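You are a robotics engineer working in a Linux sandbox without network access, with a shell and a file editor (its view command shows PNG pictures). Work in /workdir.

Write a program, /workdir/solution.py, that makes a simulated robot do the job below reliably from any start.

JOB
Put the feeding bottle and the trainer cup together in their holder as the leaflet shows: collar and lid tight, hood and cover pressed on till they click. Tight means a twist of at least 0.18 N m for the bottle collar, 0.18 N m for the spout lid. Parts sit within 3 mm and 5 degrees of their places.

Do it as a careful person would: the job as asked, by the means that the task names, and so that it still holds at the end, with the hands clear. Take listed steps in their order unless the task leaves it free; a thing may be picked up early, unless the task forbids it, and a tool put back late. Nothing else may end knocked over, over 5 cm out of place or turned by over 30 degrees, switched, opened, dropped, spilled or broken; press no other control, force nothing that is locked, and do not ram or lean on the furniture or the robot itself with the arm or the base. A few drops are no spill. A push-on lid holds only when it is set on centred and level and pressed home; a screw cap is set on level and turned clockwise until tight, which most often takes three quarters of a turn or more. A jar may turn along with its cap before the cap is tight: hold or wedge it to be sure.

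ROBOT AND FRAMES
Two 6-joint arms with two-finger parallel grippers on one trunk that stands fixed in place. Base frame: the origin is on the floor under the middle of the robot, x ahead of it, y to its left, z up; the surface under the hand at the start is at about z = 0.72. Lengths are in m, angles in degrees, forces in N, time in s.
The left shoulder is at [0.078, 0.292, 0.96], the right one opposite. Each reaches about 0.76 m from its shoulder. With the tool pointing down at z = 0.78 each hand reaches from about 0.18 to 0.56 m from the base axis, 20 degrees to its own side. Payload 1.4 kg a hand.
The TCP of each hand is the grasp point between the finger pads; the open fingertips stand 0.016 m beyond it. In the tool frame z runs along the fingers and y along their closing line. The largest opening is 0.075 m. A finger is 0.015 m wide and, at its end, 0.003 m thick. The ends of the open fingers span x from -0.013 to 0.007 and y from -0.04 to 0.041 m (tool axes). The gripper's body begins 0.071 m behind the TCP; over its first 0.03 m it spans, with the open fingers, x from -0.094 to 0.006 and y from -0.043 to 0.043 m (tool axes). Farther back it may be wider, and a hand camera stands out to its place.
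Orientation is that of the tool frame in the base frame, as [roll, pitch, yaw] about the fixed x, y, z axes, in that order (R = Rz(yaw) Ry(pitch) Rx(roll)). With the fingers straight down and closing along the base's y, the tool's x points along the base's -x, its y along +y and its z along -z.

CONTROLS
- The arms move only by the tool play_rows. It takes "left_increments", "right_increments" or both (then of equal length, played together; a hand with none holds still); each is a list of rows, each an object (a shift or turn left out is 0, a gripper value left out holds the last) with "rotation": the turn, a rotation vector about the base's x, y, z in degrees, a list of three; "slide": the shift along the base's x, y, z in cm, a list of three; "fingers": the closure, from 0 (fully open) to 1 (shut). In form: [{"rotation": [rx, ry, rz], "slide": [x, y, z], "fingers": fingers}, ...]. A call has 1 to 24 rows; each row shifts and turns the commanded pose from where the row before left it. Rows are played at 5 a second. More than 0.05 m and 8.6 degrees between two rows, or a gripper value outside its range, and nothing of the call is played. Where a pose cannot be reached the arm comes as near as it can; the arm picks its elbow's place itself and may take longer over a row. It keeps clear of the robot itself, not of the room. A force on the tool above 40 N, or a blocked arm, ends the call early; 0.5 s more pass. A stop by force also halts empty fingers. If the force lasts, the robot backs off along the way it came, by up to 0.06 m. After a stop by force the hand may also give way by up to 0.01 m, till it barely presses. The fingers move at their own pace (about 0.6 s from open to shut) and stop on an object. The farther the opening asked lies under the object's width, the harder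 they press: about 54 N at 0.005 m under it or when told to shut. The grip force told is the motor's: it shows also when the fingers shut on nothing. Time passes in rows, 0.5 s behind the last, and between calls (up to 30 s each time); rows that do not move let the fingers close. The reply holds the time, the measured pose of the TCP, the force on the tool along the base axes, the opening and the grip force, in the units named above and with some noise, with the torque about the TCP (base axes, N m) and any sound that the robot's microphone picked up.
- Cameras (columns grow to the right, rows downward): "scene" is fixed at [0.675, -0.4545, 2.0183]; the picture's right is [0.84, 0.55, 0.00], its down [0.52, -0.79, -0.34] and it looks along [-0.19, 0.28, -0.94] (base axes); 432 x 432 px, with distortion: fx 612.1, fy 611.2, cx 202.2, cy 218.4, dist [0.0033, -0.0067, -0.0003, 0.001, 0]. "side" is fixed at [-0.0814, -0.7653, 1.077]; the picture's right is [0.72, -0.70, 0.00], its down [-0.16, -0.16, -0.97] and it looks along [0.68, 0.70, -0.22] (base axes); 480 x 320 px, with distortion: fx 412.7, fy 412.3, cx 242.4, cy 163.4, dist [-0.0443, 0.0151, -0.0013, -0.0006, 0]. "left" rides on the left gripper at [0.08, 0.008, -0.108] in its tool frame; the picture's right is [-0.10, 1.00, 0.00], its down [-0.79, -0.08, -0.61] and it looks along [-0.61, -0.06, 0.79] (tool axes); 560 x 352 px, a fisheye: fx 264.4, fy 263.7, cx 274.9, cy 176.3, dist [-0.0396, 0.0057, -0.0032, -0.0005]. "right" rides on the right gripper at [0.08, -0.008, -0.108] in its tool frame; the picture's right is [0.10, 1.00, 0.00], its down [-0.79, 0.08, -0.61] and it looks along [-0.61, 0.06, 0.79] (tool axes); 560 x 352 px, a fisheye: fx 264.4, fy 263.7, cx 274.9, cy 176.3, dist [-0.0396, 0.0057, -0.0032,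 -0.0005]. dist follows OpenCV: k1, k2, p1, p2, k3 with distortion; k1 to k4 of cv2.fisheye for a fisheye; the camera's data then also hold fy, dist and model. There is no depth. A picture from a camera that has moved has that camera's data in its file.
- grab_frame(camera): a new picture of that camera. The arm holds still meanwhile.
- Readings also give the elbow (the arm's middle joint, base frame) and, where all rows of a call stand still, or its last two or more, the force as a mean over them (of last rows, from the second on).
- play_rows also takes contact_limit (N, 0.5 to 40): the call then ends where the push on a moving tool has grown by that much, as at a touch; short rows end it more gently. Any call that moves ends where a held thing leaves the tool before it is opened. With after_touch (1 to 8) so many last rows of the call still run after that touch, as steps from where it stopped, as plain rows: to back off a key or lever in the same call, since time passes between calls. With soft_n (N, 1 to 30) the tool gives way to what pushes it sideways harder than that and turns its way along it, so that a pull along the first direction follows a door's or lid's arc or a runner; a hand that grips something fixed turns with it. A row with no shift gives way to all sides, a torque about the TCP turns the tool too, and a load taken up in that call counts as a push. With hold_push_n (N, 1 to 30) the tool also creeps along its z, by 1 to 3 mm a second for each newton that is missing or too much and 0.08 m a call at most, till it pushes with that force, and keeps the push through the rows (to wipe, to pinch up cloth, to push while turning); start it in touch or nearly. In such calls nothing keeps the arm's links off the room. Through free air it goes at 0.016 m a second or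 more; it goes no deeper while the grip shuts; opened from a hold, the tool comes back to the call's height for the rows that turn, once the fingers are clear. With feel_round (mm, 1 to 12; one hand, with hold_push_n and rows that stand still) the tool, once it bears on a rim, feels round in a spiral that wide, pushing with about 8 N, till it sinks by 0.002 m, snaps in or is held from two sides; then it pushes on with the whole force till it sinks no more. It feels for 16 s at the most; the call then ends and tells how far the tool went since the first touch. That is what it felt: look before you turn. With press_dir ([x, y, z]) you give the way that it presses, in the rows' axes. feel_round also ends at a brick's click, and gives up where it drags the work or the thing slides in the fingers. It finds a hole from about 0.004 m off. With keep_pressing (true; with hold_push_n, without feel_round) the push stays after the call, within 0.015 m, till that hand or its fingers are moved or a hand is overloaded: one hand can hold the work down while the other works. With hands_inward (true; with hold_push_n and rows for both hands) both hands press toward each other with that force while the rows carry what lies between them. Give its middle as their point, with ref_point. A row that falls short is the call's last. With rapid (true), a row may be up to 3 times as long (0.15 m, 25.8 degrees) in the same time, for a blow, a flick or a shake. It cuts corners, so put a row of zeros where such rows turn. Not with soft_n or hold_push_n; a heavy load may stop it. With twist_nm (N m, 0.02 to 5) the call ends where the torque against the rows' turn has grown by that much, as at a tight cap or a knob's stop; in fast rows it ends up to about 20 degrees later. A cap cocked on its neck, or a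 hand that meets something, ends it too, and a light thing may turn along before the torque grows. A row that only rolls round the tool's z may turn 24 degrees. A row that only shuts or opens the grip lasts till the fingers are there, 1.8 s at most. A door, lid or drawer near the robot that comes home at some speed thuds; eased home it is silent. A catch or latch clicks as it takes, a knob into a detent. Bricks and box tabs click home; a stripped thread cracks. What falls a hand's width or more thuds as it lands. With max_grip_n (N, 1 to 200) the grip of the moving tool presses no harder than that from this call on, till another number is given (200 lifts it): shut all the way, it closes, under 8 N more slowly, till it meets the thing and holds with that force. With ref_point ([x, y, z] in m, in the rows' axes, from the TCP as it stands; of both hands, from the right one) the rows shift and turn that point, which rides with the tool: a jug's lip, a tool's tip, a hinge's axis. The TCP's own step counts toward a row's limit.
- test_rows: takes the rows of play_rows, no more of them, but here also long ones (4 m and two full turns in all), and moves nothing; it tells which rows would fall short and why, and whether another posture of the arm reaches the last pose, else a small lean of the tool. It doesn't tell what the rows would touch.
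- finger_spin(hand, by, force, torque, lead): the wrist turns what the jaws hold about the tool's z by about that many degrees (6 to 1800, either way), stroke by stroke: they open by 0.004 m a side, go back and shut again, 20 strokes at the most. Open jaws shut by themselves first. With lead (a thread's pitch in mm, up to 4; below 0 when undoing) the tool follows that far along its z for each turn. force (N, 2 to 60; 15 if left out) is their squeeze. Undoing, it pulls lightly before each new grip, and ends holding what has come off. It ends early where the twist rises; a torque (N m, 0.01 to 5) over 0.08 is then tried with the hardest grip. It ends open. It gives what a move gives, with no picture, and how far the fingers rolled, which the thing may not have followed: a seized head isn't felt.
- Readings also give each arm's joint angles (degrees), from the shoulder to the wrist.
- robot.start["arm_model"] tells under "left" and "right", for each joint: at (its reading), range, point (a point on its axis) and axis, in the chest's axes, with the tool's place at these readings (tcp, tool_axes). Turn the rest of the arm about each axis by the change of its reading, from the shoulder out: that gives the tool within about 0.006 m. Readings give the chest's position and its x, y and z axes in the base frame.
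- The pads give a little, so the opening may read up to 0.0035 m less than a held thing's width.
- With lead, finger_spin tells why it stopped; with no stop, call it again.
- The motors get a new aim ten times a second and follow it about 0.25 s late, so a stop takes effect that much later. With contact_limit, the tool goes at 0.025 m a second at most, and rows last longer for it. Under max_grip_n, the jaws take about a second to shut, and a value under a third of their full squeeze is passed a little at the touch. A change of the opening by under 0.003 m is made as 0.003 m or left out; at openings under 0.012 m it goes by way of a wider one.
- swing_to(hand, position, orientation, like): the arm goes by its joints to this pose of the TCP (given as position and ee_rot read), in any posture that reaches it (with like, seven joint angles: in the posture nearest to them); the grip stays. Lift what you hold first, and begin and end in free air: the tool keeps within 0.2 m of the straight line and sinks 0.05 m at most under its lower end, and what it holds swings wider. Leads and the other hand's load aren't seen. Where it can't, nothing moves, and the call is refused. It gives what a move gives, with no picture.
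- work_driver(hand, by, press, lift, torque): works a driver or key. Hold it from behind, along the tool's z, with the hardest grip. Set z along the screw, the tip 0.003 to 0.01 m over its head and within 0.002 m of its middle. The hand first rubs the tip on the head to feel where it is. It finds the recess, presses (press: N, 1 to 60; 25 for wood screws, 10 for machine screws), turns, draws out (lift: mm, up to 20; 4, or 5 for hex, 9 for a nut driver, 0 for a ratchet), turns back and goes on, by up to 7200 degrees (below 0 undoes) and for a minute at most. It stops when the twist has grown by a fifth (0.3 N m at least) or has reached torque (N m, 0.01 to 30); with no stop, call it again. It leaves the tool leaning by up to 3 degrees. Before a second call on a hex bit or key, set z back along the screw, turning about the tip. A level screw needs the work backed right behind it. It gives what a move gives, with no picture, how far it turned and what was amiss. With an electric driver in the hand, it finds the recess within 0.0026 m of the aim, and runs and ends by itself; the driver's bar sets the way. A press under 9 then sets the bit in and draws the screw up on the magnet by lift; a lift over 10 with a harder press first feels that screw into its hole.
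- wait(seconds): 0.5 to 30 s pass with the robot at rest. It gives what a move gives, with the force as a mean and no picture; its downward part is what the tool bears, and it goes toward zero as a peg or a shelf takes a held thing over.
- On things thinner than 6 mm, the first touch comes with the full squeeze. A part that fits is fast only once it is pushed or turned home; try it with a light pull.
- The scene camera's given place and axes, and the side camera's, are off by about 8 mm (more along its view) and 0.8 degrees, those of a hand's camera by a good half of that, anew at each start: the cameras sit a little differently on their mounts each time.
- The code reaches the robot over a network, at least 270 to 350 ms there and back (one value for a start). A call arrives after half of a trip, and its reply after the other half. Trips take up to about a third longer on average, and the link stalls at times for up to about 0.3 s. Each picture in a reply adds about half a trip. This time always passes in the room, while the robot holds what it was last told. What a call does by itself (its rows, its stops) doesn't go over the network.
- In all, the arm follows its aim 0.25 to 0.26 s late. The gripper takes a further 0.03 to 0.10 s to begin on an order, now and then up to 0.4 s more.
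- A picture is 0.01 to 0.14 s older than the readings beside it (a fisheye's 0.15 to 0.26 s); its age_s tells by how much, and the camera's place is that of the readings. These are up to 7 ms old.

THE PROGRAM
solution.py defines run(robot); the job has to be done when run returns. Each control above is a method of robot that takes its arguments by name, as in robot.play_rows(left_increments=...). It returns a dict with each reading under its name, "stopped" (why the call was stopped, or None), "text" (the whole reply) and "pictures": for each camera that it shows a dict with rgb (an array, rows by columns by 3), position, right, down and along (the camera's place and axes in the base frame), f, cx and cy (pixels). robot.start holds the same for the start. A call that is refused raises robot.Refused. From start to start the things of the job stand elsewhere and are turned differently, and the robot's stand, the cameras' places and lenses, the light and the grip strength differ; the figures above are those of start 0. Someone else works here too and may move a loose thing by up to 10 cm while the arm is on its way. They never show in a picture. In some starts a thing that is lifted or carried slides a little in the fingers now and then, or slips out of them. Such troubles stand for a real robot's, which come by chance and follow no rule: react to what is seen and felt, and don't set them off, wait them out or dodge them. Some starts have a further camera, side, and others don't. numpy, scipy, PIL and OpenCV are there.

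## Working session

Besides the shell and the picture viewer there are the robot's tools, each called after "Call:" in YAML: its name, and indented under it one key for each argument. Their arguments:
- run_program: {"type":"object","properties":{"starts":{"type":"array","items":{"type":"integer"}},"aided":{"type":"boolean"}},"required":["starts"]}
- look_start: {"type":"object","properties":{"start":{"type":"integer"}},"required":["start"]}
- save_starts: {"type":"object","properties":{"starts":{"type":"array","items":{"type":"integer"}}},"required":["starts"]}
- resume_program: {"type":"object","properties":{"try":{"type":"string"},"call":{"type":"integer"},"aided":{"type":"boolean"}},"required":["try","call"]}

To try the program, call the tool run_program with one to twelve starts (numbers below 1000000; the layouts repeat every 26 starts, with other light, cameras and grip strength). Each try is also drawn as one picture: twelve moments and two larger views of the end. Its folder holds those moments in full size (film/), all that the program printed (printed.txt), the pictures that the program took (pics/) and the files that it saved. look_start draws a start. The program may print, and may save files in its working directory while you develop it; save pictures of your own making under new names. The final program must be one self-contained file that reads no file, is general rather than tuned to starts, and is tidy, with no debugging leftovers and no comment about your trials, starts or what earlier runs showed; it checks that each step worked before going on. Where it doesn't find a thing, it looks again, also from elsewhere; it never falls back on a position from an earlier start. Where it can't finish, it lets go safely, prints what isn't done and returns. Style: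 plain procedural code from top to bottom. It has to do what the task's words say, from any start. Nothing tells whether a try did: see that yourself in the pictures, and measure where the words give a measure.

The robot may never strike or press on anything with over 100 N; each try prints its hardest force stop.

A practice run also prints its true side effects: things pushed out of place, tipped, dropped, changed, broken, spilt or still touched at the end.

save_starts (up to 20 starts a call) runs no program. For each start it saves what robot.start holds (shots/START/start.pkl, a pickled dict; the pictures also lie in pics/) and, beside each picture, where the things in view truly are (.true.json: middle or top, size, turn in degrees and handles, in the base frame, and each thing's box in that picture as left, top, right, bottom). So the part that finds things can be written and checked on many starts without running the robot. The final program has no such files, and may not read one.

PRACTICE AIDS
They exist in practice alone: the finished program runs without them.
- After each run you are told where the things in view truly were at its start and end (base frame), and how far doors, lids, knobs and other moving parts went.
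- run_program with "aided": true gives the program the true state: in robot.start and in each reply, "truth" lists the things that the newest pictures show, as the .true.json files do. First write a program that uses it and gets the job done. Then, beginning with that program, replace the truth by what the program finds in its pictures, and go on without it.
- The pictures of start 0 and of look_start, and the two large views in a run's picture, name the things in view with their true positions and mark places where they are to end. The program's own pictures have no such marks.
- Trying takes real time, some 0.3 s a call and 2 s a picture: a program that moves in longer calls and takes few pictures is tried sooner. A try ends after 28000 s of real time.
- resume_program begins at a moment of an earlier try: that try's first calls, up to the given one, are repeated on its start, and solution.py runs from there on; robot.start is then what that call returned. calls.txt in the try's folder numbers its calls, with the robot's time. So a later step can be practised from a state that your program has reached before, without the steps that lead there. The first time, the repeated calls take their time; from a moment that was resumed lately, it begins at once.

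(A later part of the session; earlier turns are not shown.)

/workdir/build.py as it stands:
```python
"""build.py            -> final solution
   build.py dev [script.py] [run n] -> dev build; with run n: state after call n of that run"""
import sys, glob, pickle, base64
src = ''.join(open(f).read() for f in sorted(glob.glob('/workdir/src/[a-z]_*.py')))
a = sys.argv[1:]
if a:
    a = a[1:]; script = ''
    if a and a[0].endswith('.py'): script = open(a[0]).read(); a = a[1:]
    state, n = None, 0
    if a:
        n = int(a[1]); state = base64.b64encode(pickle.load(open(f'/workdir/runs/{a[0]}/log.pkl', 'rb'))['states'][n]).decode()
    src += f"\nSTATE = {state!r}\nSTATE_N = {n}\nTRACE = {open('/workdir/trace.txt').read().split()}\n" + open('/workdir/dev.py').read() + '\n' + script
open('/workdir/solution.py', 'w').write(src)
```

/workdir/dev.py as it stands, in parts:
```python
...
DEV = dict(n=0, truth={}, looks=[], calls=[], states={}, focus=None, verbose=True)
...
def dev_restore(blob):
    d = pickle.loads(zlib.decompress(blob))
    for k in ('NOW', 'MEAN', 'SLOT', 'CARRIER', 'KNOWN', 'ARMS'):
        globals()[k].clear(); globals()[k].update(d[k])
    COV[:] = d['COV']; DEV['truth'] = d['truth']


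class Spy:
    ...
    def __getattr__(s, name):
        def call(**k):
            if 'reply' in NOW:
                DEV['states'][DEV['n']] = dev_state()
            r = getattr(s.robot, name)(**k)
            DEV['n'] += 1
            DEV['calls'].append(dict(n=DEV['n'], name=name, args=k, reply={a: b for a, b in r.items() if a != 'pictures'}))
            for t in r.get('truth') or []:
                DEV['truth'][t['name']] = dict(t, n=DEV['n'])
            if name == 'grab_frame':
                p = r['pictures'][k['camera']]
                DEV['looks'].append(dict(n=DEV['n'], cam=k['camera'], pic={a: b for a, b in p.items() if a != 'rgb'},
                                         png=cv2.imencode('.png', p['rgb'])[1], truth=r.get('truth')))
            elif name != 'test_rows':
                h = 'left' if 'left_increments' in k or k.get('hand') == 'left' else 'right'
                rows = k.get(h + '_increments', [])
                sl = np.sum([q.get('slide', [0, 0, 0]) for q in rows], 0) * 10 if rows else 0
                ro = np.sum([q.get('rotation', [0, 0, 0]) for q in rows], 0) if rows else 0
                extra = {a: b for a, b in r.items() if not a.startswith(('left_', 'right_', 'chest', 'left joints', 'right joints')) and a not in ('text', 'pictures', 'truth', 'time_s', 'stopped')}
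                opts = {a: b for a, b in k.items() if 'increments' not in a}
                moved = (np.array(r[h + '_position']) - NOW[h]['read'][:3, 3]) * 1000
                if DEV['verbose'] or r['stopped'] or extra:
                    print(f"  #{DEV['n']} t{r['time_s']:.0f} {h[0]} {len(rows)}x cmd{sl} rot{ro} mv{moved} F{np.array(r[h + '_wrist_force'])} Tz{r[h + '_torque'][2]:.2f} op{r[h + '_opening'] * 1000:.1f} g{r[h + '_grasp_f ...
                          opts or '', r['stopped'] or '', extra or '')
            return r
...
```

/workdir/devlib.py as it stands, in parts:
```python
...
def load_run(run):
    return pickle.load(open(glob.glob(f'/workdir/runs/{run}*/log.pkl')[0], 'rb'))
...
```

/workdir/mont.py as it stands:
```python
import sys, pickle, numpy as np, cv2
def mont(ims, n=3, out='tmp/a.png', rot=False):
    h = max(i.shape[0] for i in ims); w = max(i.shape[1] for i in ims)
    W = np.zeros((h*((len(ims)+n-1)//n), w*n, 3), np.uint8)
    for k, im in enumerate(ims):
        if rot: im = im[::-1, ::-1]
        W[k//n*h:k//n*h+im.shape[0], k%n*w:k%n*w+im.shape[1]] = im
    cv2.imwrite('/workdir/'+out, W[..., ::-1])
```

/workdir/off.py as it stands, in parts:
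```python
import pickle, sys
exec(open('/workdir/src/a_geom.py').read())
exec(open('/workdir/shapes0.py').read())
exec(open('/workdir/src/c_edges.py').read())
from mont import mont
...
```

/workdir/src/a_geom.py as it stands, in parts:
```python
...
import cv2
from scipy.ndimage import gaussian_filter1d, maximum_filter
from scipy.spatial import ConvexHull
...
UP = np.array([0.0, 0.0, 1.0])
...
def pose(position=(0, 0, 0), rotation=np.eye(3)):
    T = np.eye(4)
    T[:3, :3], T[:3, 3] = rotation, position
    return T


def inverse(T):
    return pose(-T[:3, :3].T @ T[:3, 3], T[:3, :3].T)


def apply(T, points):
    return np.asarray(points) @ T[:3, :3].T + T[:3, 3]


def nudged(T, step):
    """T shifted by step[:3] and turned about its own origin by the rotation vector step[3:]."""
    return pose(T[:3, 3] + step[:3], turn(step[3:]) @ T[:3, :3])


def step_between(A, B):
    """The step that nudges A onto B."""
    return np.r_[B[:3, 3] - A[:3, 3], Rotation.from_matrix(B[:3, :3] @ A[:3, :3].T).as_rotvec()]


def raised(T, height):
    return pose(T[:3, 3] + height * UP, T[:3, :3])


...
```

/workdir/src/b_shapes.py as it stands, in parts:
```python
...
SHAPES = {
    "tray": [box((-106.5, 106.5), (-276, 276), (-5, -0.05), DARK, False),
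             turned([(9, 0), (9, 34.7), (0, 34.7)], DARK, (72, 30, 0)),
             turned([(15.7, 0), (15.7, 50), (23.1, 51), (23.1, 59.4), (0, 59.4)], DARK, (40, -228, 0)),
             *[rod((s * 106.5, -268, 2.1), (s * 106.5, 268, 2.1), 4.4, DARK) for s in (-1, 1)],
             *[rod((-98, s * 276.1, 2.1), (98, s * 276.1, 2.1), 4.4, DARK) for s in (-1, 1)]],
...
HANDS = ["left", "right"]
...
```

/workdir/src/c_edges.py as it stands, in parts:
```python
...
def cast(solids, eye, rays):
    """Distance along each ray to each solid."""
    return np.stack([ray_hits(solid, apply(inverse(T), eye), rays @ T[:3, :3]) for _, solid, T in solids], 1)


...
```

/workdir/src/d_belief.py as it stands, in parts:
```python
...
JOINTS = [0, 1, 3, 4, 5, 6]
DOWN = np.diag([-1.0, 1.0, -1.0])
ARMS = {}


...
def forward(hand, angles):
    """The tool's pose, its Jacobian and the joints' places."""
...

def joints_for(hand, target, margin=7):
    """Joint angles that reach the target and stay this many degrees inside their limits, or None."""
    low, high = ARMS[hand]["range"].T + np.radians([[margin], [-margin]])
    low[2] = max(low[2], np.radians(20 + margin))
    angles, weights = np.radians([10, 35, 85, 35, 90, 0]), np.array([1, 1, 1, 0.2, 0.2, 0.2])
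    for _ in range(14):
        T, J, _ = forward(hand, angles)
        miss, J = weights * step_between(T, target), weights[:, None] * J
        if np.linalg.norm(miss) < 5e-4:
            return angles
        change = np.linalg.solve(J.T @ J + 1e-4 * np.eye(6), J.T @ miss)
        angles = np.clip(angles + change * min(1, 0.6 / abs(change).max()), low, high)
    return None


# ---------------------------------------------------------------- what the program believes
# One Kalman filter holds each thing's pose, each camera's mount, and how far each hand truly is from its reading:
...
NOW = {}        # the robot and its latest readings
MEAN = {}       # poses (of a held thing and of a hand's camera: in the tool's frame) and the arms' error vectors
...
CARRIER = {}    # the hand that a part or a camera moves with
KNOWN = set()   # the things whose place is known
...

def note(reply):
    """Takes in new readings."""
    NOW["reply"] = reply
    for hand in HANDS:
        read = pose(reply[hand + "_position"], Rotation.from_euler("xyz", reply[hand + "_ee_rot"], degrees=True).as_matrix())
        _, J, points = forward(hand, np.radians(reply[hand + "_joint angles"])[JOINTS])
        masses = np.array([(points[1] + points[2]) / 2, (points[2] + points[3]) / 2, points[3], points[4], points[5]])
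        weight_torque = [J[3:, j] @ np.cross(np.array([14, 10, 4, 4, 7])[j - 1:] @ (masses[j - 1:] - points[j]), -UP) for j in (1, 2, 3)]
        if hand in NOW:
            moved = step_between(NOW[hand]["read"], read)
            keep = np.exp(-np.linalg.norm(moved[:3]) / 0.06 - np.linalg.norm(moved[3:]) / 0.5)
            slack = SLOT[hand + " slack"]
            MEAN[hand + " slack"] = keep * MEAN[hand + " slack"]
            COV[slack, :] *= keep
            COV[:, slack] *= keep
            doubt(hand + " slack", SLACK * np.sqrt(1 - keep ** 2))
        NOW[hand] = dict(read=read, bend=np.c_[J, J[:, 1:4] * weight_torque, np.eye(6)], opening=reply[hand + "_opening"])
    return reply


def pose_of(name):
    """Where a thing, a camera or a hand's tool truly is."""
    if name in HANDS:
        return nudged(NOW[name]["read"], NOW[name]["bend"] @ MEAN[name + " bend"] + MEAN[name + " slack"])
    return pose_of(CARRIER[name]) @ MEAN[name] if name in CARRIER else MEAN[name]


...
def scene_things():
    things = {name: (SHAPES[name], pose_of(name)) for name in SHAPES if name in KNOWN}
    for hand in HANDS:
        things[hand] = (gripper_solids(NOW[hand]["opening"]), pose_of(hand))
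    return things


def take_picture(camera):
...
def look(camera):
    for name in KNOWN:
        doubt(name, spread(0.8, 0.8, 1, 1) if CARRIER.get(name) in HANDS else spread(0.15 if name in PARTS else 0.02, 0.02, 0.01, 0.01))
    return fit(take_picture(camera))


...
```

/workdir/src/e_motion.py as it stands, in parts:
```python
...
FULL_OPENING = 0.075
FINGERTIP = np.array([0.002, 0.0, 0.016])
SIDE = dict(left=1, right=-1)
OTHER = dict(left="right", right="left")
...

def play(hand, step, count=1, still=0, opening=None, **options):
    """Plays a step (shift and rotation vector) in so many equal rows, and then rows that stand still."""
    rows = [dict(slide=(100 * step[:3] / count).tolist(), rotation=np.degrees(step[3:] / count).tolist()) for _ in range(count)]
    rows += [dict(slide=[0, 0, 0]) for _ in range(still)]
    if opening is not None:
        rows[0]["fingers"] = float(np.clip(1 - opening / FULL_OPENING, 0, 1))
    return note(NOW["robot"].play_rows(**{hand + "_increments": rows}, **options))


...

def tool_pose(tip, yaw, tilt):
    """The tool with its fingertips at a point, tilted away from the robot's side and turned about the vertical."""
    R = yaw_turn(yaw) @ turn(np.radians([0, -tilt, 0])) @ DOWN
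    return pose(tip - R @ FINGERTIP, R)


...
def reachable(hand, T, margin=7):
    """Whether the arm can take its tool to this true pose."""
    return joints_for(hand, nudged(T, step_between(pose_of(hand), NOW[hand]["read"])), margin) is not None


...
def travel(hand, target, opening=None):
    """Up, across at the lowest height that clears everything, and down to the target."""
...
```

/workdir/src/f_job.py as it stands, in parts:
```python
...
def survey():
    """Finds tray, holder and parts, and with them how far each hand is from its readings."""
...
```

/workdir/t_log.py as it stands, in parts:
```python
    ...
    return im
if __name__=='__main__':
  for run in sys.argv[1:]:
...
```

Call:
run_program:
  starts: [0,7]
  aided: true

```text
start 0: the program ran to its end; ended at 565 s after 464 calls; force stops 0; side effects: none; picture: runs/009_start0/film.png
truly, at the start (base frame, m): feeding bottle middle [0.534, 0.118, 0.789], turned -90.0 degrees; vent tube middle [0.554, 0.0, 0.77], turned -90.0 degrees; bottle teat middle [0.432, 0.115, 0.746], turned -90.0 degrees; trainer cup middle [0.538, -0.165, 0.77], turned -90.0 degrees; handle ring middle [0.522, -0.258, 0.759], turned 0.0 degrees; bottle collar middle [0.432, 0.198, 0.737], turned -90.0 degrees; bottle hood middle [0.534, 0.202, 0.747], turned -90.0 degrees; spout lid middle [0.432, -0.178, 0.749], turned -90.0 degrees; spout cover middle [0.414, -0.265, 0.742], turned -90.0 degrees; twin holder middle [0.452, -0.03, 0.736], turned -90.0 degrees; drying tray middle [0.482, -0.03, 0.752], turned -90.0 degrees; screwdriver middle [0.618, 0.401, 0.733], turned 42.0 degrees; leaflet middle [0.72, -0.25, 0.853], turned -89.0 degrees
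truly, at the end (base frame, m): feeding bottle middle [0.534, 0.118, 0.789], turned -90.0 degrees; vent tube middle [0.554, 0.0, 0.77], turned -90.0 degrees; bottle teat middle [0.432, 0.115, 0.746], turned -90.0 degrees; trainer cup middle [0.538, -0.165, 0.77], turned -90.0 degrees; handle ring middle [0.522, -0.258, 0.759], turned 0.0 degrees; bottle collar middle [0.432, 0.198, 0.737], turned -90.0 degrees; bottle hood middle [0.534, 0.202, 0.747], turned -90.0 degrees; spout lid middle [0.432, -0.178, 0.749], turned -90.0 degrees; spout cover middle [0.414, -0.265, 0.742], turned -90.0 degrees; screwdriver middle [0.58, -0.519, 0.731], turned 84.0 degrees; right teal door handle screw middle [0.501, 0.688, 0.78], turned to 0.0 degrees (shut 0.0, open 720.0); screwdriver middle [0.618, 0.401, 0.733], turned 42.0 degrees; loose right pink cabinet door middle [0.592, 0.677, 0.855], turned 132.0 degrees
truly, parts that move: right teal door handle screw turns from 0 (shut) to 720 (open) degrees: 0 at the start, 0 to 0 on the way, 0 at the end; left orange cabinet door turns from 0 (shut) to 150 (open) degrees: 0 at the start, 0 to 0 on the way, 0 at the end; right orange cabinet door turns from 0 (shut) to 150 (open) degrees: 0 at the start, 0 to 0 on the way, 0 at the end; right orange door handle screw turns from 0 (shut) to 720 (open) degrees: 0 at the start, 0 to 0 on the way, 0 at the end

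start 7: the program ran to its end; ended at 592 s after 464 calls; force stops 0; side effects: none; picture: runs/009_start7/film.png
truly, at the start (base frame, m): feeding bottle middle [0.584, 0.168, 0.789], turned -90.0 degrees; vent tube middle [0.604, 0.05, 0.77], turned -90.0 degrees; bottle teat middle [0.482, 0.165, 0.746], turned -90.0 degrees; trainer cup middle [0.588, -0.115, 0.77], turned -90.0 degrees; handle ring middle [0.572, -0.208, 0.759], turned 0.0 degrees; bottle collar middle [0.482, 0.248, 0.737], turned -90.0 degrees; bottle hood middle [0.584, 0.252, 0.747], turned -90.0 degrees; spout lid middle [0.482, -0.128, 0.749], turned -90.0 degrees; spout cover middle [0.464, -0.215, 0.742], turned -90.0 degrees; twin holder middle [0.502, 0.02, 0.736], turned -90.0 degrees; drying tray middle [0.532, 0.02, 0.752], turned -90.0 degrees; screwdriver middle [0.63, -0.469, 0.731], turned 84.0 degrees; screwdriver middle [0.668, 0.451, 0.733], turned 42.0 degrees; cabinet top panel middle [0.284, -0.815, 0.74], turned -94.0 degrees
truly, at the end (base frame, m): feeding bottle middle [0.584, 0.168, 0.789], turned -90.0 degrees; vent tube middle [0.604, 0.05, 0.77], turned -90.0 degrees; bottle teat middle [0.482, 0.165, 0.746], turned -90.0 degrees; trainer cup middle [0.588, -0.115, 0.77], turned -90.0 degrees; handle ring middle [0.572, -0.208, 0.759], turned 0.0 degrees; bottle collar middle [0.482, 0.248, 0.737], turned -90.0 degrees; bottle hood middle [0.584, 0.252, 0.747], turned -90.0 degrees; spout lid middle [0.482, -0.128, 0.749], turned -90.0 degrees; spout cover middle [0.464, -0.215, 0.742], turned -90.0 degrees; right pink door handle screw middle [0.491, 0.683, 0.884], turned to 0.0 degrees (shut 0.0, open 720.0); screwdriver middle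 [0.63, -0.469, 0.731], turned 84.0 degrees; screwdriver middle [0.668, 0.451, 0.733], turned 42.0 degrees
truly, parts that move: right pink door handle screw turns from 0 (shut) to 720 (open) degrees: 0 at the start, 0 to 0 on the way, 0 at the end; left orange cabinet door turns from 0 (shut) to 150 (open) degrees: 0 at the start, 0 to 0 on the way, 0 at the end; right orange cabinet door turns from 0 (shut) to 150 (open) degrees: 0 at the start, 0 to 0 on the way, 0 at the end; right orange door handle screw turns from 0 (shut) to 720 (open) degrees: 0 at the start, 0 to 0 on the way, 0 at the end
```

```bash
cd /workdir; cat > sysid.py <<'EOF'
from devlib import *
def ik(h, T, q):
    for _ in range(6):
        F, J, _ = forward(h, q); q = q + np.linalg.solve(J, step_between(F, T))
    return q
def rd(r, h): return pose(r[h+'_position'], Rotation.from_euler('xyz', r[h+'_ee_rot'], degrees=True).as_matrix())
def series(L, h):
    dev_restore(L['states'][max(L['states'])])
    C = rd(L['start'], h); out = []
    for c in L['calls']:
        rows = c['args'].get(h+'_increments')
        if not rows: continue
        for q in rows: C = nudged(C, np.r_[np.array(q.get('slide',[0,0,0]))/100, np.radians(q.get('rotation',[0,0,0]))])
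        r = c['reply']; qj = np.radians(r[h+'_joint angles'])[JOINTS]
        qm = ik(h, rd(r, h), qj); qc = ik(h, C, qj); J = forward(h, qm)[1]
        out.append(dict(n=c['n'], qj=qj, qm=qm, qc=qc, tau=J.T@np.r_[r[h+'_wrist_force'], r[h+'_torque']], rows=len(rows), J=J, txt='reach' in r['text'], C=C))
    return {k: np.array([o[k] for o in out]) for k in out[0]}
def plot(curves, out='tmp/a.png', W=1700, Hh=170):
    im = np.full((Hh*len(curves), W, 3), 255, np.uint8)
    for i, cs in enumerate(curves):
        lo, hi = min(np.percentile(c,1) for c in cs), max(np.percentile(c,99) for c in cs)
        for c, col in zip(cs, [(0,0,255),(255,0,0),(0,150,0)]):
            pts = np.c_[np.arange(len(c))*(W-60)/len(c)+55, i*Hh+Hh-8-(c-lo)/(hi-lo+1e-9)*(Hh-16)].astype(np.int32)
            cv2.polylines(im, [pts], False, col, 1, cv2.LINE_AA)
            for p in pts: cv2.circle(im, tuple(p.tolist()), 2, col, -1)
        cv2.putText(im, f'{hi:.2f}', (0,i*Hh+14), 0, .45, (0,0,0)); cv2.putText(im, f'{lo:.2f}', (0,i*Hh+Hh-4), 0, .45, (0,0,0)); im[i*Hh] = 0
    cv2.imwrite(out, im)
if __name__ == '__main__':
    L = load_run(sys.argv[1]); S = series(L, sys.argv[2]); print(S['txt'].sum())
    e = np.degrees(S['qc']-S['qm']); dq = np.degrees(np.diff(S['qm'], axis=0, prepend=S['qm'][:1]))
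    print(np.degrees(S['qj']-S['qm']).mean(0), np.degrees(S['qj']-S['qm']).std(0))
    for j in range(6):
        A = np.c_[np.radians(e[2:,j]), np.ones(len(e)-2)]; k = np.linalg.lstsq(A, S['tau'][2:,j], rcond=None)[0]
        print(j, 'k', k, 'res', (A@k-S['tau'][2:,j]).std().round(2), 'e+', e[dq[:,j]>.15,j].mean().round(2), e[dq[:,j]>.15,j].std().round(2), 'e-', e[dq[:,j]<-.15,j].mean().round(2), e[dq[:,j]<-.15,j].std().round(2))
    plot([[e[2:120,j], np.clip(dq[2:120,j],-1,1)] for j in range(6)])
EOF
python3 sysid.py 009_start7 left; python3 sysid.py 009_start7 right; python3 sysid.py 009_start0 right; python3 sysid.py 009_start0 left
```

```text
0
[ 0.    0.02 -0.03  0.01 -0.   -0.01] [0.03 0.05 0.08 0.07 0.05 0.04]
0 k [-23.31   0.07] res 0.27 e+ 0.27 0.12 e- -0.1 0.09
1 k [21.92  0.08] res 0.53 e+ 0.8 0.27 e- -1.09 0.3
2 k [-84.02  -0.22] res 0.78 e+ 0.31 0.41 e- -0.78 0.38
3 k [61.16  0.  ] res 0.72 e+ 0.52 0.44 e- -0.32 0.41
4 k [ 0.49 -0.02] res 0.09 e+ 0.5 0.14 e- -0.25 0.18
5 k [-4.95  0.02] res 0.04 e+ 0.58 0.15 e- -0.31 0.15
0
[-0.   -0.02  0.04 -0.02  0.    0.01] [0.04 0.06 0.1  0.08 0.05 0.04]
0 k [-31.04  -0.  ] res 0.26 e+ 0.17 0.12 e- -0.25 0.12
1 k [28.44  0.1 ] res 0.55 e+ 1.08 0.27 e- -0.8 0.38
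2 k [-80.08  -0.58] res 0.8 e+ 0.12 0.38 e- -1.02 0.44
3 k [66.67 -0.2 ] res 0.76 e+ 0.61 0.37 e- -0.25 0.38
4 k [ 0.74 -0.01] res 0.09 e+ 0.34 0.18 e- -0.45 0.16
5 k [-4.83 -0.  ] res 0.04 e+ 0.35 0.12 e- -0.53 0.13
0
[ 0.    0.   -0.    0.    0.01  0.02] [0.04 0.04 0.07 0.06 0.05 0.04]
0 k [-28.68  -0.04] res 0.24 e+ 0.16 0.11 e- -0.27 0.13
1 k [19.92  0.17] res 0.4 e+ 0.71 0.23 e- -0.87 0.25
2 k [-75.82  -0.02] res 0.63 e+ 0.45 0.33 e- -0.64 0.31
3 k [42.76  0.11] res 0.59 e+ 0.35 0.29 e- -0.5 0.32
4 k [3.31 0.01] res 0.09 e+ 0.35 0.16 e- -0.48 0.17
5 k [-5.72 -0.01] res 0.03 e+ 0.39 0.15 e- -0.54 0.15
0
[-0.    0.01 -0.03  0.01 -0.   -0.  ] [0.03 0.05 0.08 0.07 0.05 0.04]
0 k [-34.65   0.01] res 0.25 e+ 0.29 0.11 e- -0.22 0.11
1 k [20.37  0.13] res 0.47 e+ 0.67 0.17 e- -1.11 0.28
2 k [-85.74   0.22] res 0.61 e+ 0.62 0.35 e- -0.52 0.3
3 k [66.47  0.15] res 0.61 e+ 0.33 0.23 e- -0.44 0.3
4 k [ 2.68 -0.  ] res 0.09 e+ 0.42 0.19 e- -0.4 0.2
5 k [-4.99  0.  ] res 0.05 e+ 0.46 0.12 e- -0.37 0.12
```

View /workdir/tmp/a.png

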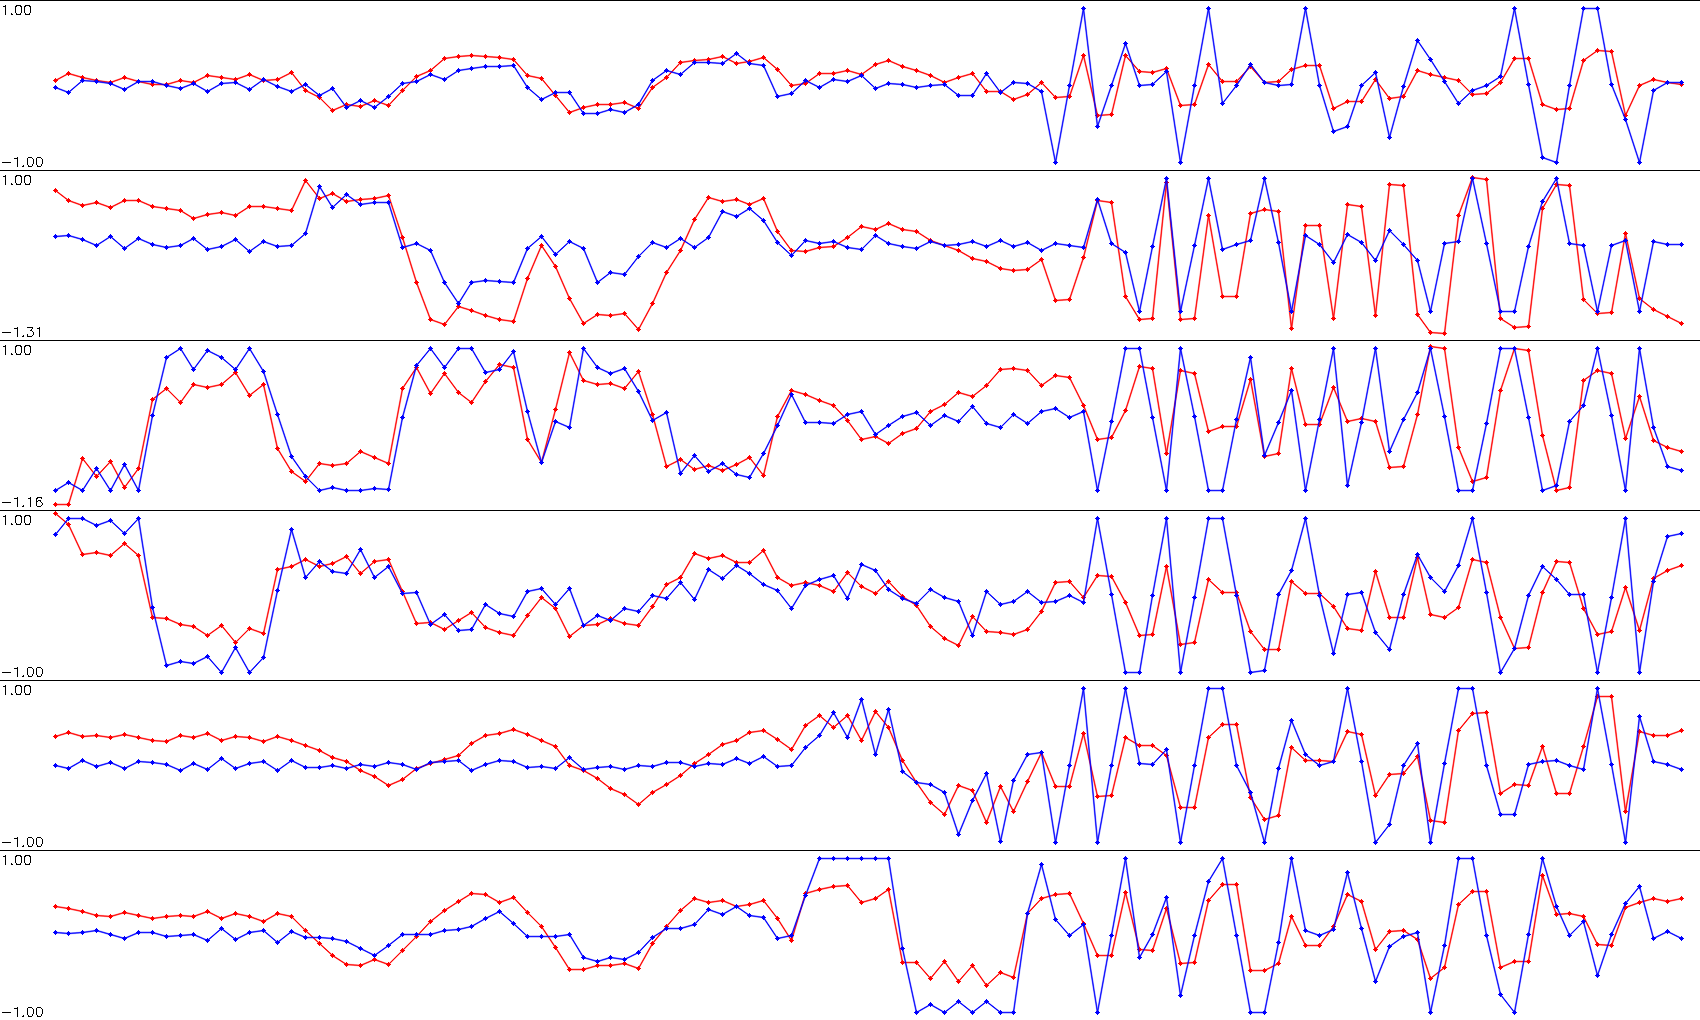

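```bash
cd /workdir; cat > sysid2.py <<'EOF'
from sysid import *
D=[series(load_run(r),h) for r in ('009_start0','009_start7') for h in HANDS]
pickle.dump(D,open('tmp/D.pkl','wb'))
def sim(S,j,d,g,soft=0):
    qc,qm=np.degrees(S['qc'][:,j]),np.degrees(S['qm'][:,j]); e=0; err=[]
    for i in range(1,len(qc)):
        dc,dm=qc[i]-qc[i-1],qm[i]-qm[i-1]
        free=e+dc*(1-soft); en=np.clip(free,-d,d); pred=dc-(en-e)
        err.append(dm-pred); e=np.clip(en-(1-g)*(dm-pred),-1.5*d,1.5*d)
    return np.array(err)
small=[np.r_[np.abs(np.diff(S['qc'],axis=0)).max(1)<.2] for S in D]
for j in range(6):
    best=min((np.concatenate([sim(S,j,d,g,so)[m] for S,m in zip(D,small)]).std(),d,g,so) for d in np.arange(.1,1.2,.04) for g in (.1,.3,.5,.8,1) for so in (0,.1,.2))
    print(j,np.round(best,2),'no model',np.concatenate([sim(S,j,0,1)[m] for S,m in zip(D,small)]).std().round(2),'gain1',np.concatenate([sim(S,j,best[1],1)[m] for S,m in zip(D,small)]).std().round(2))
    if j==0: P=[]
    P.append(best[1:])
for name,par in (('model',P),('none',[(0,1,0)]*6)):
  for S,m in zip(D,small):
    E=np.radians([sim(S,j,*par[j]) for j in range(6)]).T; X=np.einsum('nij,nj->ni',S['J'][1:],E)[:,:3]*1000
    rows=S['rows'][1:]; tiny=np.abs(np.diff(S['qc'],axis=0)).max(1)<.025
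    print(name,X[m].std(0),'tiny',X[tiny].std(0),'6rows',X[(rows>=6)&m].std(0))
EOF
python3 sysid2.py
```

```text
0 [0.07 0.26 0.1  0.2 ] no model 0.21 gain1 0.09
1 [0.13 0.98 0.3  0.1 ] no model 0.72 gain1 0.15
2 [0.22 0.62 0.3  0.1 ] no model 0.58 gain1 0.26
3 [0.19 0.54 0.3  0.2 ] no model 0.44 gain1 0.22
4 [0.12 0.46 0.3  0.2 ] no model 0.35 gain1 0.14
5 [0.1  0.46 0.1  0.2 ] no model 0.37 gain1 0.13
model [0.62 0.56 1.08] tiny [0.5  0.5  0.79] 6rows [0.96 0.67 1.24]
model [0.63 0.61 1.  ] tiny [0.52 0.52 0.84] 6rows [0.63 0.82 1.68]
model [0.57 0.56 1.05] tiny [0.49 0.49 0.71] 6rows [0.76 0.74 1.06]
model [0.56 0.58 1.07] tiny [0.41 0.49 0.86] 6rows [0.88 0.74 1.11]
none [1.57 1.51 4.06] tiny [0.74 0.83 1.62] 6rows [2.92 2.65 7.14]
none [1.56 1.4  3.12] tiny [0.78 0.72 1.53] 6rows [3.3  2.57 5.27]
none [1.26 1.18 4.73] tiny [0.73 0.72 1.74] 6rows [1.62 1.81 8.86]
none [1.26 1.54 4.69] tiny [0.61 0.73 1.88] 6rows [2.57 3.06 8.16]
```

```bash
cd /workdir; python3 - <<'EOF'
p='src/d_belief.py'; s=open(p).read()
a=s.index('def note(reply)'); b=s.index('        if hand in NOW:')
s=s[:a]+'''def bend_slope(hand, angles):
    """How the tool's true pose departs from its reading with each of the arm's errors."""
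    _, J, points = forward(hand, angles)
    masses = np.array([(points[1] + points[2]) / 2, (points[2] + points[3]) / 2, points[3], points[4], points[5]])
    weight_torque = [J[3:, j] @ np.cross(np.array([14, 10, 4, 4, 7])[j - 1:] @ (masses[j - 1:] - points[j]), -UP) for j in (1, 2, 3)]
    return np.c_[J, J[:, 1:4] * weight_torque, np.eye(6)]


def note(reply):
    """Takes in new readings."""
    NOW["reply"] = reply
    for hand in HANDS:
        read = pose(reply[hand + "_position"], Rotation.from_euler("xyz", reply[hand + "_ee_rot"], degrees=True).as_matrix())
        angles = joints_near(hand, read, np.radians(reply[hand + "_joint angles"])[JOINTS])
'''+s[b:]
s=s.replace('''        NOW[hand] = dict(read=read, bend=np.c_[J, J[:, 1:4] * weight_torque, np.eye(6)], opening=reply[hand + "_opening"])
''','''        state = NOW.setdefault(hand, dict(lead=np.zeros(6), strain=np.zeros(6)))
        state.update(read=read, angles=angles, bend=bend_slope(hand, angles), opening=reply[hand + "_opening"])
''')
a=s.index('def joints_for'); b=s.index('# ---------------------------------------------------------------- what the program believes')
s=s[:a]+'''def joints_near(hand, target, angles, margin=0, rounds=3):
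    """Joint angles, this many degrees inside their limits, that bring the tool as near to the target as they can."""
    low, high = ARMS[hand]["range"].T + np.radians([[margin], [-margin]])
    low[2] = max(low[2], np.radians(15 + 2 * margin))
    for _ in range(rounds):
        T, J, _ = forward(hand, angles)
        miss, J = LEVER * step_between(T, target), LEVER[:, None] * J
        if np.linalg.norm(miss) < 2e-5:
            break
        change = np.linalg.solve(J.T @ J + 2e-5 * np.eye(6), J.T @ miss)
        angles = np.clip(angles + change * min(1, 0.6 / abs(change).max()), low, high)
    return angles


'''+s[b:]
s=s.replace("ARMS = {}\n","LEVER = np.array([1, 1, 1, 0.2, 0.2, 0.2])      # weighs a turn against a shift\nARMS = {}\n")
s=s.replace('''    things = {name: (SHAPES[name], pose_of(name)) for name in SHAPES if name in KNOWN}
''','''    things = {name: (SHAPES[name], pose_of(name)) for name in SHAPES if name in KNOWN}
    if "teat" in things and CARRIER.get("teat") in HANDS:
        closing = MEAN["teat"][1, :3]
        squash = np.clip(1 - (NOW[CARRIER["teat"]]["opening"] + 0.0003) / 0.027, 0, 0.4)
        things["teat"] = (SHAPES["teat"], pose_of("teat") @ pose(rotation=np.eye(3) - squash * np.outer(closing, closing)))
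''')
open(p,'w').write(s)
p='src/a_geom.py'; s=open(p).read()
s=s.replace('''def inverse(T):
    return pose(-T[:3, :3].T @ T[:3, 3], T[:3, :3].T)


''','')
s=s.replace('from scipy.ndimage','from numpy.linalg import inv as inverse\nfrom scipy.ndimage')
open(p,'w').write(s)
p='src/c_edges.py'; s=open(p).read()
s=s.replace("rays @ T[:3, :3]) for","rays @ inverse(T)[:3, :3].T) for")
open(p,'w').write(s)
p='src/e_motion.py'; s=open(p).read()
a=s.index('def play('); b=s.index('def tool_pose')
s=s[:a]+'''def play(hand, steps, opening=None, **options):
    """Plays rows, each given as a shift and a rotation vector."""
    rows = [dict(slide=(100 * step[:3]).tolist(), rotation=np.degrees(step[3:]).tolist()) for step in steps]
    if opening is not None:
        rows[0]["fingers"] = float(np.clip(1 - opening / FULL_OPENING, 0, 1))
    return note(NOW["robot"].play_rows(**{hand + "_increments": rows}, **options))


def reading_for(hand, T, angles):
    """What the tool reads when it is truly at T, in about this posture."""
    return nudged(T, -bend_slope(hand, angles) @ MEAN[hand + " bend"] - MEAN[hand + " slack"])


def follow(hand, path, push=None, **options):
    """Leads the tool through true poses, a row each. Each joint's command runs ahead by what its friction takes,
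    and by what its softness takes for the push (a force for each row, or for all)."""
    state, steps = NOW[hand], []
    angles, lead, strain = state["angles"], state["lead"], state["strain"]
    command = nudged(state["read"], step_between(forward(hand, angles)[0], forward(hand, angles + lead + strain)[0]))
    for T, force in zip(path, np.broadcast_to(np.zeros(3) if push is None else push, (len(path), 3))):
        reading = reading_for(hand, T, joints_near(hand, reading_for(hand, T, angles), angles))
        goal = joints_near(hand, reading, angles)
        tool, J, _ = forward(hand, goal)
        angles, lead, strain = goal, np.clip(lead + 4 * (goal - angles), -DEAD_BAND, DEAD_BAND), force @ J[:3] / STIFFNESS
        ahead = nudged(reading, step_between(tool, forward(hand, angles + lead + strain)[0]))
        steps.append(step_between(command, ahead))
        command = ahead
    reply = play(hand, steps, **options)
    state.update(lead=np.clip(lead + 0.5 * (angles - state["angles"]), -1.3 * DEAD_BAND, 1.3 * DEAD_BAND), strain=strain)
    return reply


def distance(A, B):
    return np.linalg.norm(LEVER * step_between(A, B))


def glide(hand, target, pace=0.025, **options):
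    """One straight move to a true pose of the tool."""
    here = pose_of(hand)
    step = step_between(here, target)
    count = int(max(np.linalg.norm(step[:3]) / pace, np.linalg.norm(step[3:]) / np.radians(5))) + 1
    for shares in np.array_split(np.arange(1, count + 1) / count, (count + 23) // 24):
        reply = follow(hand, [nudged(here, share * step) for share in shares], **options)
        if reply["stopped"]:
            break
    return reply


def settle(hand, target, tolerance=0.001, tries=5, pace=0.01):
    """Moves and corrects till the tool is at the target."""
    for _ in range(tries):
        miss = step_between(pose_of(hand), target)
        if np.linalg.norm(miss[:3] * (1, 1, 0.6)) < tolerance and np.linalg.norm(miss[3:]) < 20 * tolerance:
            return True
        if glide(hand, target, pace)["stopped"]:
            break
    return False


def set_fingers(hand, opening, force=200):
    return play(hand, np.zeros((3, 6)), opening, max_grip_n=force)


'''+s[b:]
s=s.replace('''    return joints_for(hand, nudged(T, step_between(pose_of(hand), NOW[hand]["read"])), margin) is not None
''','''    angles = np.radians([10, 35, 85, 35, 90, 0])
    reading = reading_for(hand, T, joints_near(hand, T, angles, margin, 6))
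    return distance(forward(hand, joints_near(hand, reading, angles, margin, 12))[0], reading) < 5e-4
''')
s=s.replace('SIDE = dict','''DEAD_BAND = np.radians([0.22, 0.92, 0.58, 0.48, 0.42, 0.42])      # how far a joint's command leads before the joint moves
STIFFNESS = np.array([80.0, 80.0, 80.0, 10.0, 10.0, 10.0])       # N m for each radian
SIDE = dict''')
open(p,'w').write(s)
EOF
cat > s3.py <<'EOF'
def script():
    DEV['verbose'] = False
    survey()
    DEV['verbose'] = True
    hand = 'left'
    T = tool_pose(apply(pose_of('holder'), (-0.055, 0.10, 0.0)) , -25, 22)
    travel(hand, raised(T, 0.03), 0.0)
    look(hand)
    settle(hand, raised(T, 0.004))
    glide(hand, raised(T, -0.003), 0.002)
    here = pose_of(hand)
    for f in (2, 5, 10, 15, 20, 25, 20, 10, 2):
        A = pose_of(hand)
        r = follow(hand, [A] * 3, push=-f * UP); r = play(hand, np.zeros((4, 6)))
        print(f, 'dev', step_between(here, pose_of(hand)) * [1e3, 1e3, 1e3, 57, 57, 57], r.get('left_mean force'), r['left_torque'])
    settle(hand, raised(T, 0.004))
    settle(hand, raised(T, 0.0))
    for f in (5, 15, 25):
        r = play(hand, np.zeros((12, 6)), hold_push_n=f, press_dir=[0, 0, -1]); print(r['text'])
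        r = play(hand, np.zeros((4, 6)))
        print(f, 'dev', step_between(here, pose_of(hand)) * [1e3, 1e3, 1e3, 57, 57, 57], r.get('left_mean force'), r['left_torque'])
    for i in range(6):
        play(hand, [np.r_[0, 0, .01, 0, 0, 0]])
    settle(hand, raised(T, 0.02))
    r = play(hand, [np.r_[0, 0, -.01, 0, 0, 0]] * 12, contact_limit=8); print(r['text'])
    for i in range(6):
        play(hand, [np.r_[0, 0, .005, 0, 0, 0]])
EOF
python3 build.py dev s3.py
```

```text
(no output)
```

Call:
run_program:
  starts: [0]
  aided: true

```text
start 0: the program ran to its end; ended at 119 s after 70 calls; force stops 0; side effects: none; picture: runs/010_start0/film.png
truly, at the start (base frame, m): feeding bottle middle [0.534, 0.118, 0.789], turned -90.0 degrees; vent tube middle [0.554, 0.0, 0.77], turned -90.0 degrees; bottle teat middle [0.432, 0.115, 0.746], turned -90.0 degrees; trainer cup middle [0.538, -0.165, 0.77], turned -90.0 degrees; handle ring middle [0.522, -0.258, 0.759], turned 0.0 degrees; bottle collar middle [0.432, 0.198, 0.737], turned -90.0 degrees; bottle hood middle [0.534, 0.202, 0.747], turned -90.0 degrees; spout lid middle [0.432, -0.178, 0.749], turned -90.0 degrees; spout cover middle [0.414, -0.265, 0.742], turned -90.0 degrees; twin holder middle [0.452, -0.03, 0.736], turned -90.0 degrees; drying tray middle [0.482, -0.03, 0.752], turned -90.0 degrees; screwdriver middle [0.618, 0.401, 0.733], turned 42.0 degrees; leaflet middle [0.72, -0.25, 0.853], turned -89.0 degrees
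truly, at the end (base frame, m): feeding bottle middle [0.534, 0.118, 0.789], turned -90.0 degrees; vent tube middle [0.554, 0.0, 0.77], turned -90.0 degrees; bottle teat middle [0.464, 0.164, 0.746], turned -27.0 degrees; trainer cup middle [0.538, -0.165, 0.77], turned -90.0 degrees; handle ring middle [0.522, -0.258, 0.759], turned 0.0 degrees; bottle collar middle [0.432, 0.198, 0.737], turned -90.0 degrees; bottle hood middle [0.534, 0.202, 0.747], turned -90.0 degrees; spout lid middle [0.432, -0.178, 0.749], turned -90.0 degrees; spout cover middle [0.414, -0.265, 0.742], turned -90.0 degrees; twin holder middle [0.452, -0.03, 0.736], turned -90.0 degrees; drying tray middle [0.482, -0.03, 0.752], turned -90.0 degrees; screwdriver middle [0.58, -0.519, 0.731], turned 84.0 degrees; microfibre cloth middle [0.765, 0.12, 0.726], its own corners [[0.659, 0.159, 0.723], [0.681, 0.022, 0.732], [0.786, 0.189, 0.728], [0.846, 0.219, 0.724]], 62% lying open; screwdriver middle [0.618, 0.401, 0.733], turned 42.0 degrees
truly, parts that move: right teal door handle screw turns from 0 (shut) to 720 (open) degrees: 0 at the start, 0 to 0 on the way, 0 at the end; left teal door pivot pin slides from 0 (shut) to 8 (open) mm: -0 at the start, -0 to -0 on the way, -0 at the end; left pink door pivot pin slides from 0 (shut) to 8 (open) mm: -0 at the start, -0 to -0 on the way, -0 at the end
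[0. 0. 0.] mv[-0.8  0.8 10.3] F[ 1.4 -1.2 -1.8] Tz-0.04 op0.0 g39   
  #60 t106 l 2x cmd[ 16.7 -10.3  19.6] rot[-3.4 -3.7  1.2] mv[12.3 -8.6 18.2] F[ 0.1  0.2 -0.9] Tz-0.05 op0.0 g40   
  #61 t108 l 2x cmd[-10.5   6.4 -17.6] rot[ 1.9  3.1 -1.2] mv[-4.3  4.6 -8. ] F[-1.4  0.3  0.9] Tz0.03 op0.0 g39   
  #62 t109 l 1x cmd[ 3.2 -4.1  0.1] rot[-0.1 -1.1  0.6] mv[ 0.6 -1.8 -1.1] F[-1.4  1.4  0.9] Tz0.02 op0.0 g40   
  #63 t110 l 1x cmd[-4.1  4.7 -2.4] rot[ 0.2  1.4 -0.7] mv[-1.9  2.  -1.4] F[0.1 0.3 0.1] Tz-0.02 op0.0 g39   
  #64 t112 l 12x cmd[   0.    0. -120.] rot[0. 0. 0.] mv[  2.2  -0.9 -20.8] F[ 0.4 -0.3  0.7] Tz0.01 op0.0 g40 {'contact_limit': 8} stopped in row 4 (left hand): the force on the tool changed by as much as was asked; the commanded pose now lies on the row's line, as far along as the tool got {'stopped in row 4 (left hand)': "the force on the tool changed by as much as was asked; the commanded pose now lies on the row's line, as far along as the tool got"}
time_s: 112.2
left_position: [0.396, 0.0722, 0.7405]
left_ee_rot: [179.1, 20.3, 154.3]
left_wrist_force: [0.4, -0.3, 0.7]
left_torque: [0.02, 0.03, 0.01]
left_opening: 0.0
left_grasp_force: 39.7
left_joint angles: [34.9, 39.9, 0.0, 109.9, 10.3, 94.1, 8.7]
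left_elbow: [0.2148, 0.1919, 1.163]
right_position: [0.2863, -0.4147, 0.9837]
right_ee_rot: [179.1, 10.4, -179.4]
right_wrist_force: [-0.2, 0.4, -0.9]
right_torque: [-0.03, 0.0, 0.02]
right_opening: 0.075
right_grasp_force: 0.0
right_joint angles: [-26.1, -3.7, 0.0, 106.3, 68.5, 84.6, -26.3]
right_elbow: [0.063, -0.3008, 1.223]
left joints allow a turn about the tool's z of: [130.0, -110.0]
chest position: [-0.0, 0.0001, 0.96]
chest axes: [[1.0, 0.0, 0.0], [0.0, 1.0, 0.0], [0.0, 0.0, 1.0]]
stopped in row 4 (left hand): the force on the tool changed by as much as was asked; the commanded pose now lies on the row's line, as far along as the tool got
  #65 t113 l 1x cmd[0. 0. 5.] rot[0. 0. 0.] mv[0.  0.1 0.2] F[ 0.8 -0.2 -0.5] Tz-0.02 op0.0 g39   
  #66 t114 l 1x cmd[0. 0. 5.] rot[0. 0. 0.] mv[-2.3  1.7  2.5] F[ 0.7 -0.1 -1.8] Tz-0.03 op0.0 g39   
  #67 t115 l 1x cmd[0. 0. 5.] rot[0. 0. 0.] mv[-0.9  1.   5.2] F[ 0.3 -0.2 -1.6] Tz0.05 op0.0 g40   
  #68 t116 l 1x cmd[0. 0. 5.] rot[0. 0. 0.] mv[-1.5  0.2  3.7] F[ 0.7 -1.1 -1.9] Tz0.04 op0.0 g39   
  #69 t117 l 1x cmd[0. 0. 5.] rot[0. 0. 0.] mv[0.1 0.5 4.7] F[ 0.9  0.  -1.7] Tz0.02 op0.0 g39   
  #70 t118 l 1x cmd[0. 0. 5.] rot[0. 0. 0.] mv[-0.4  0.4  5. ] F[ 0.2 -0.2 -1.7] Tz0.00 op0.0 g40
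```

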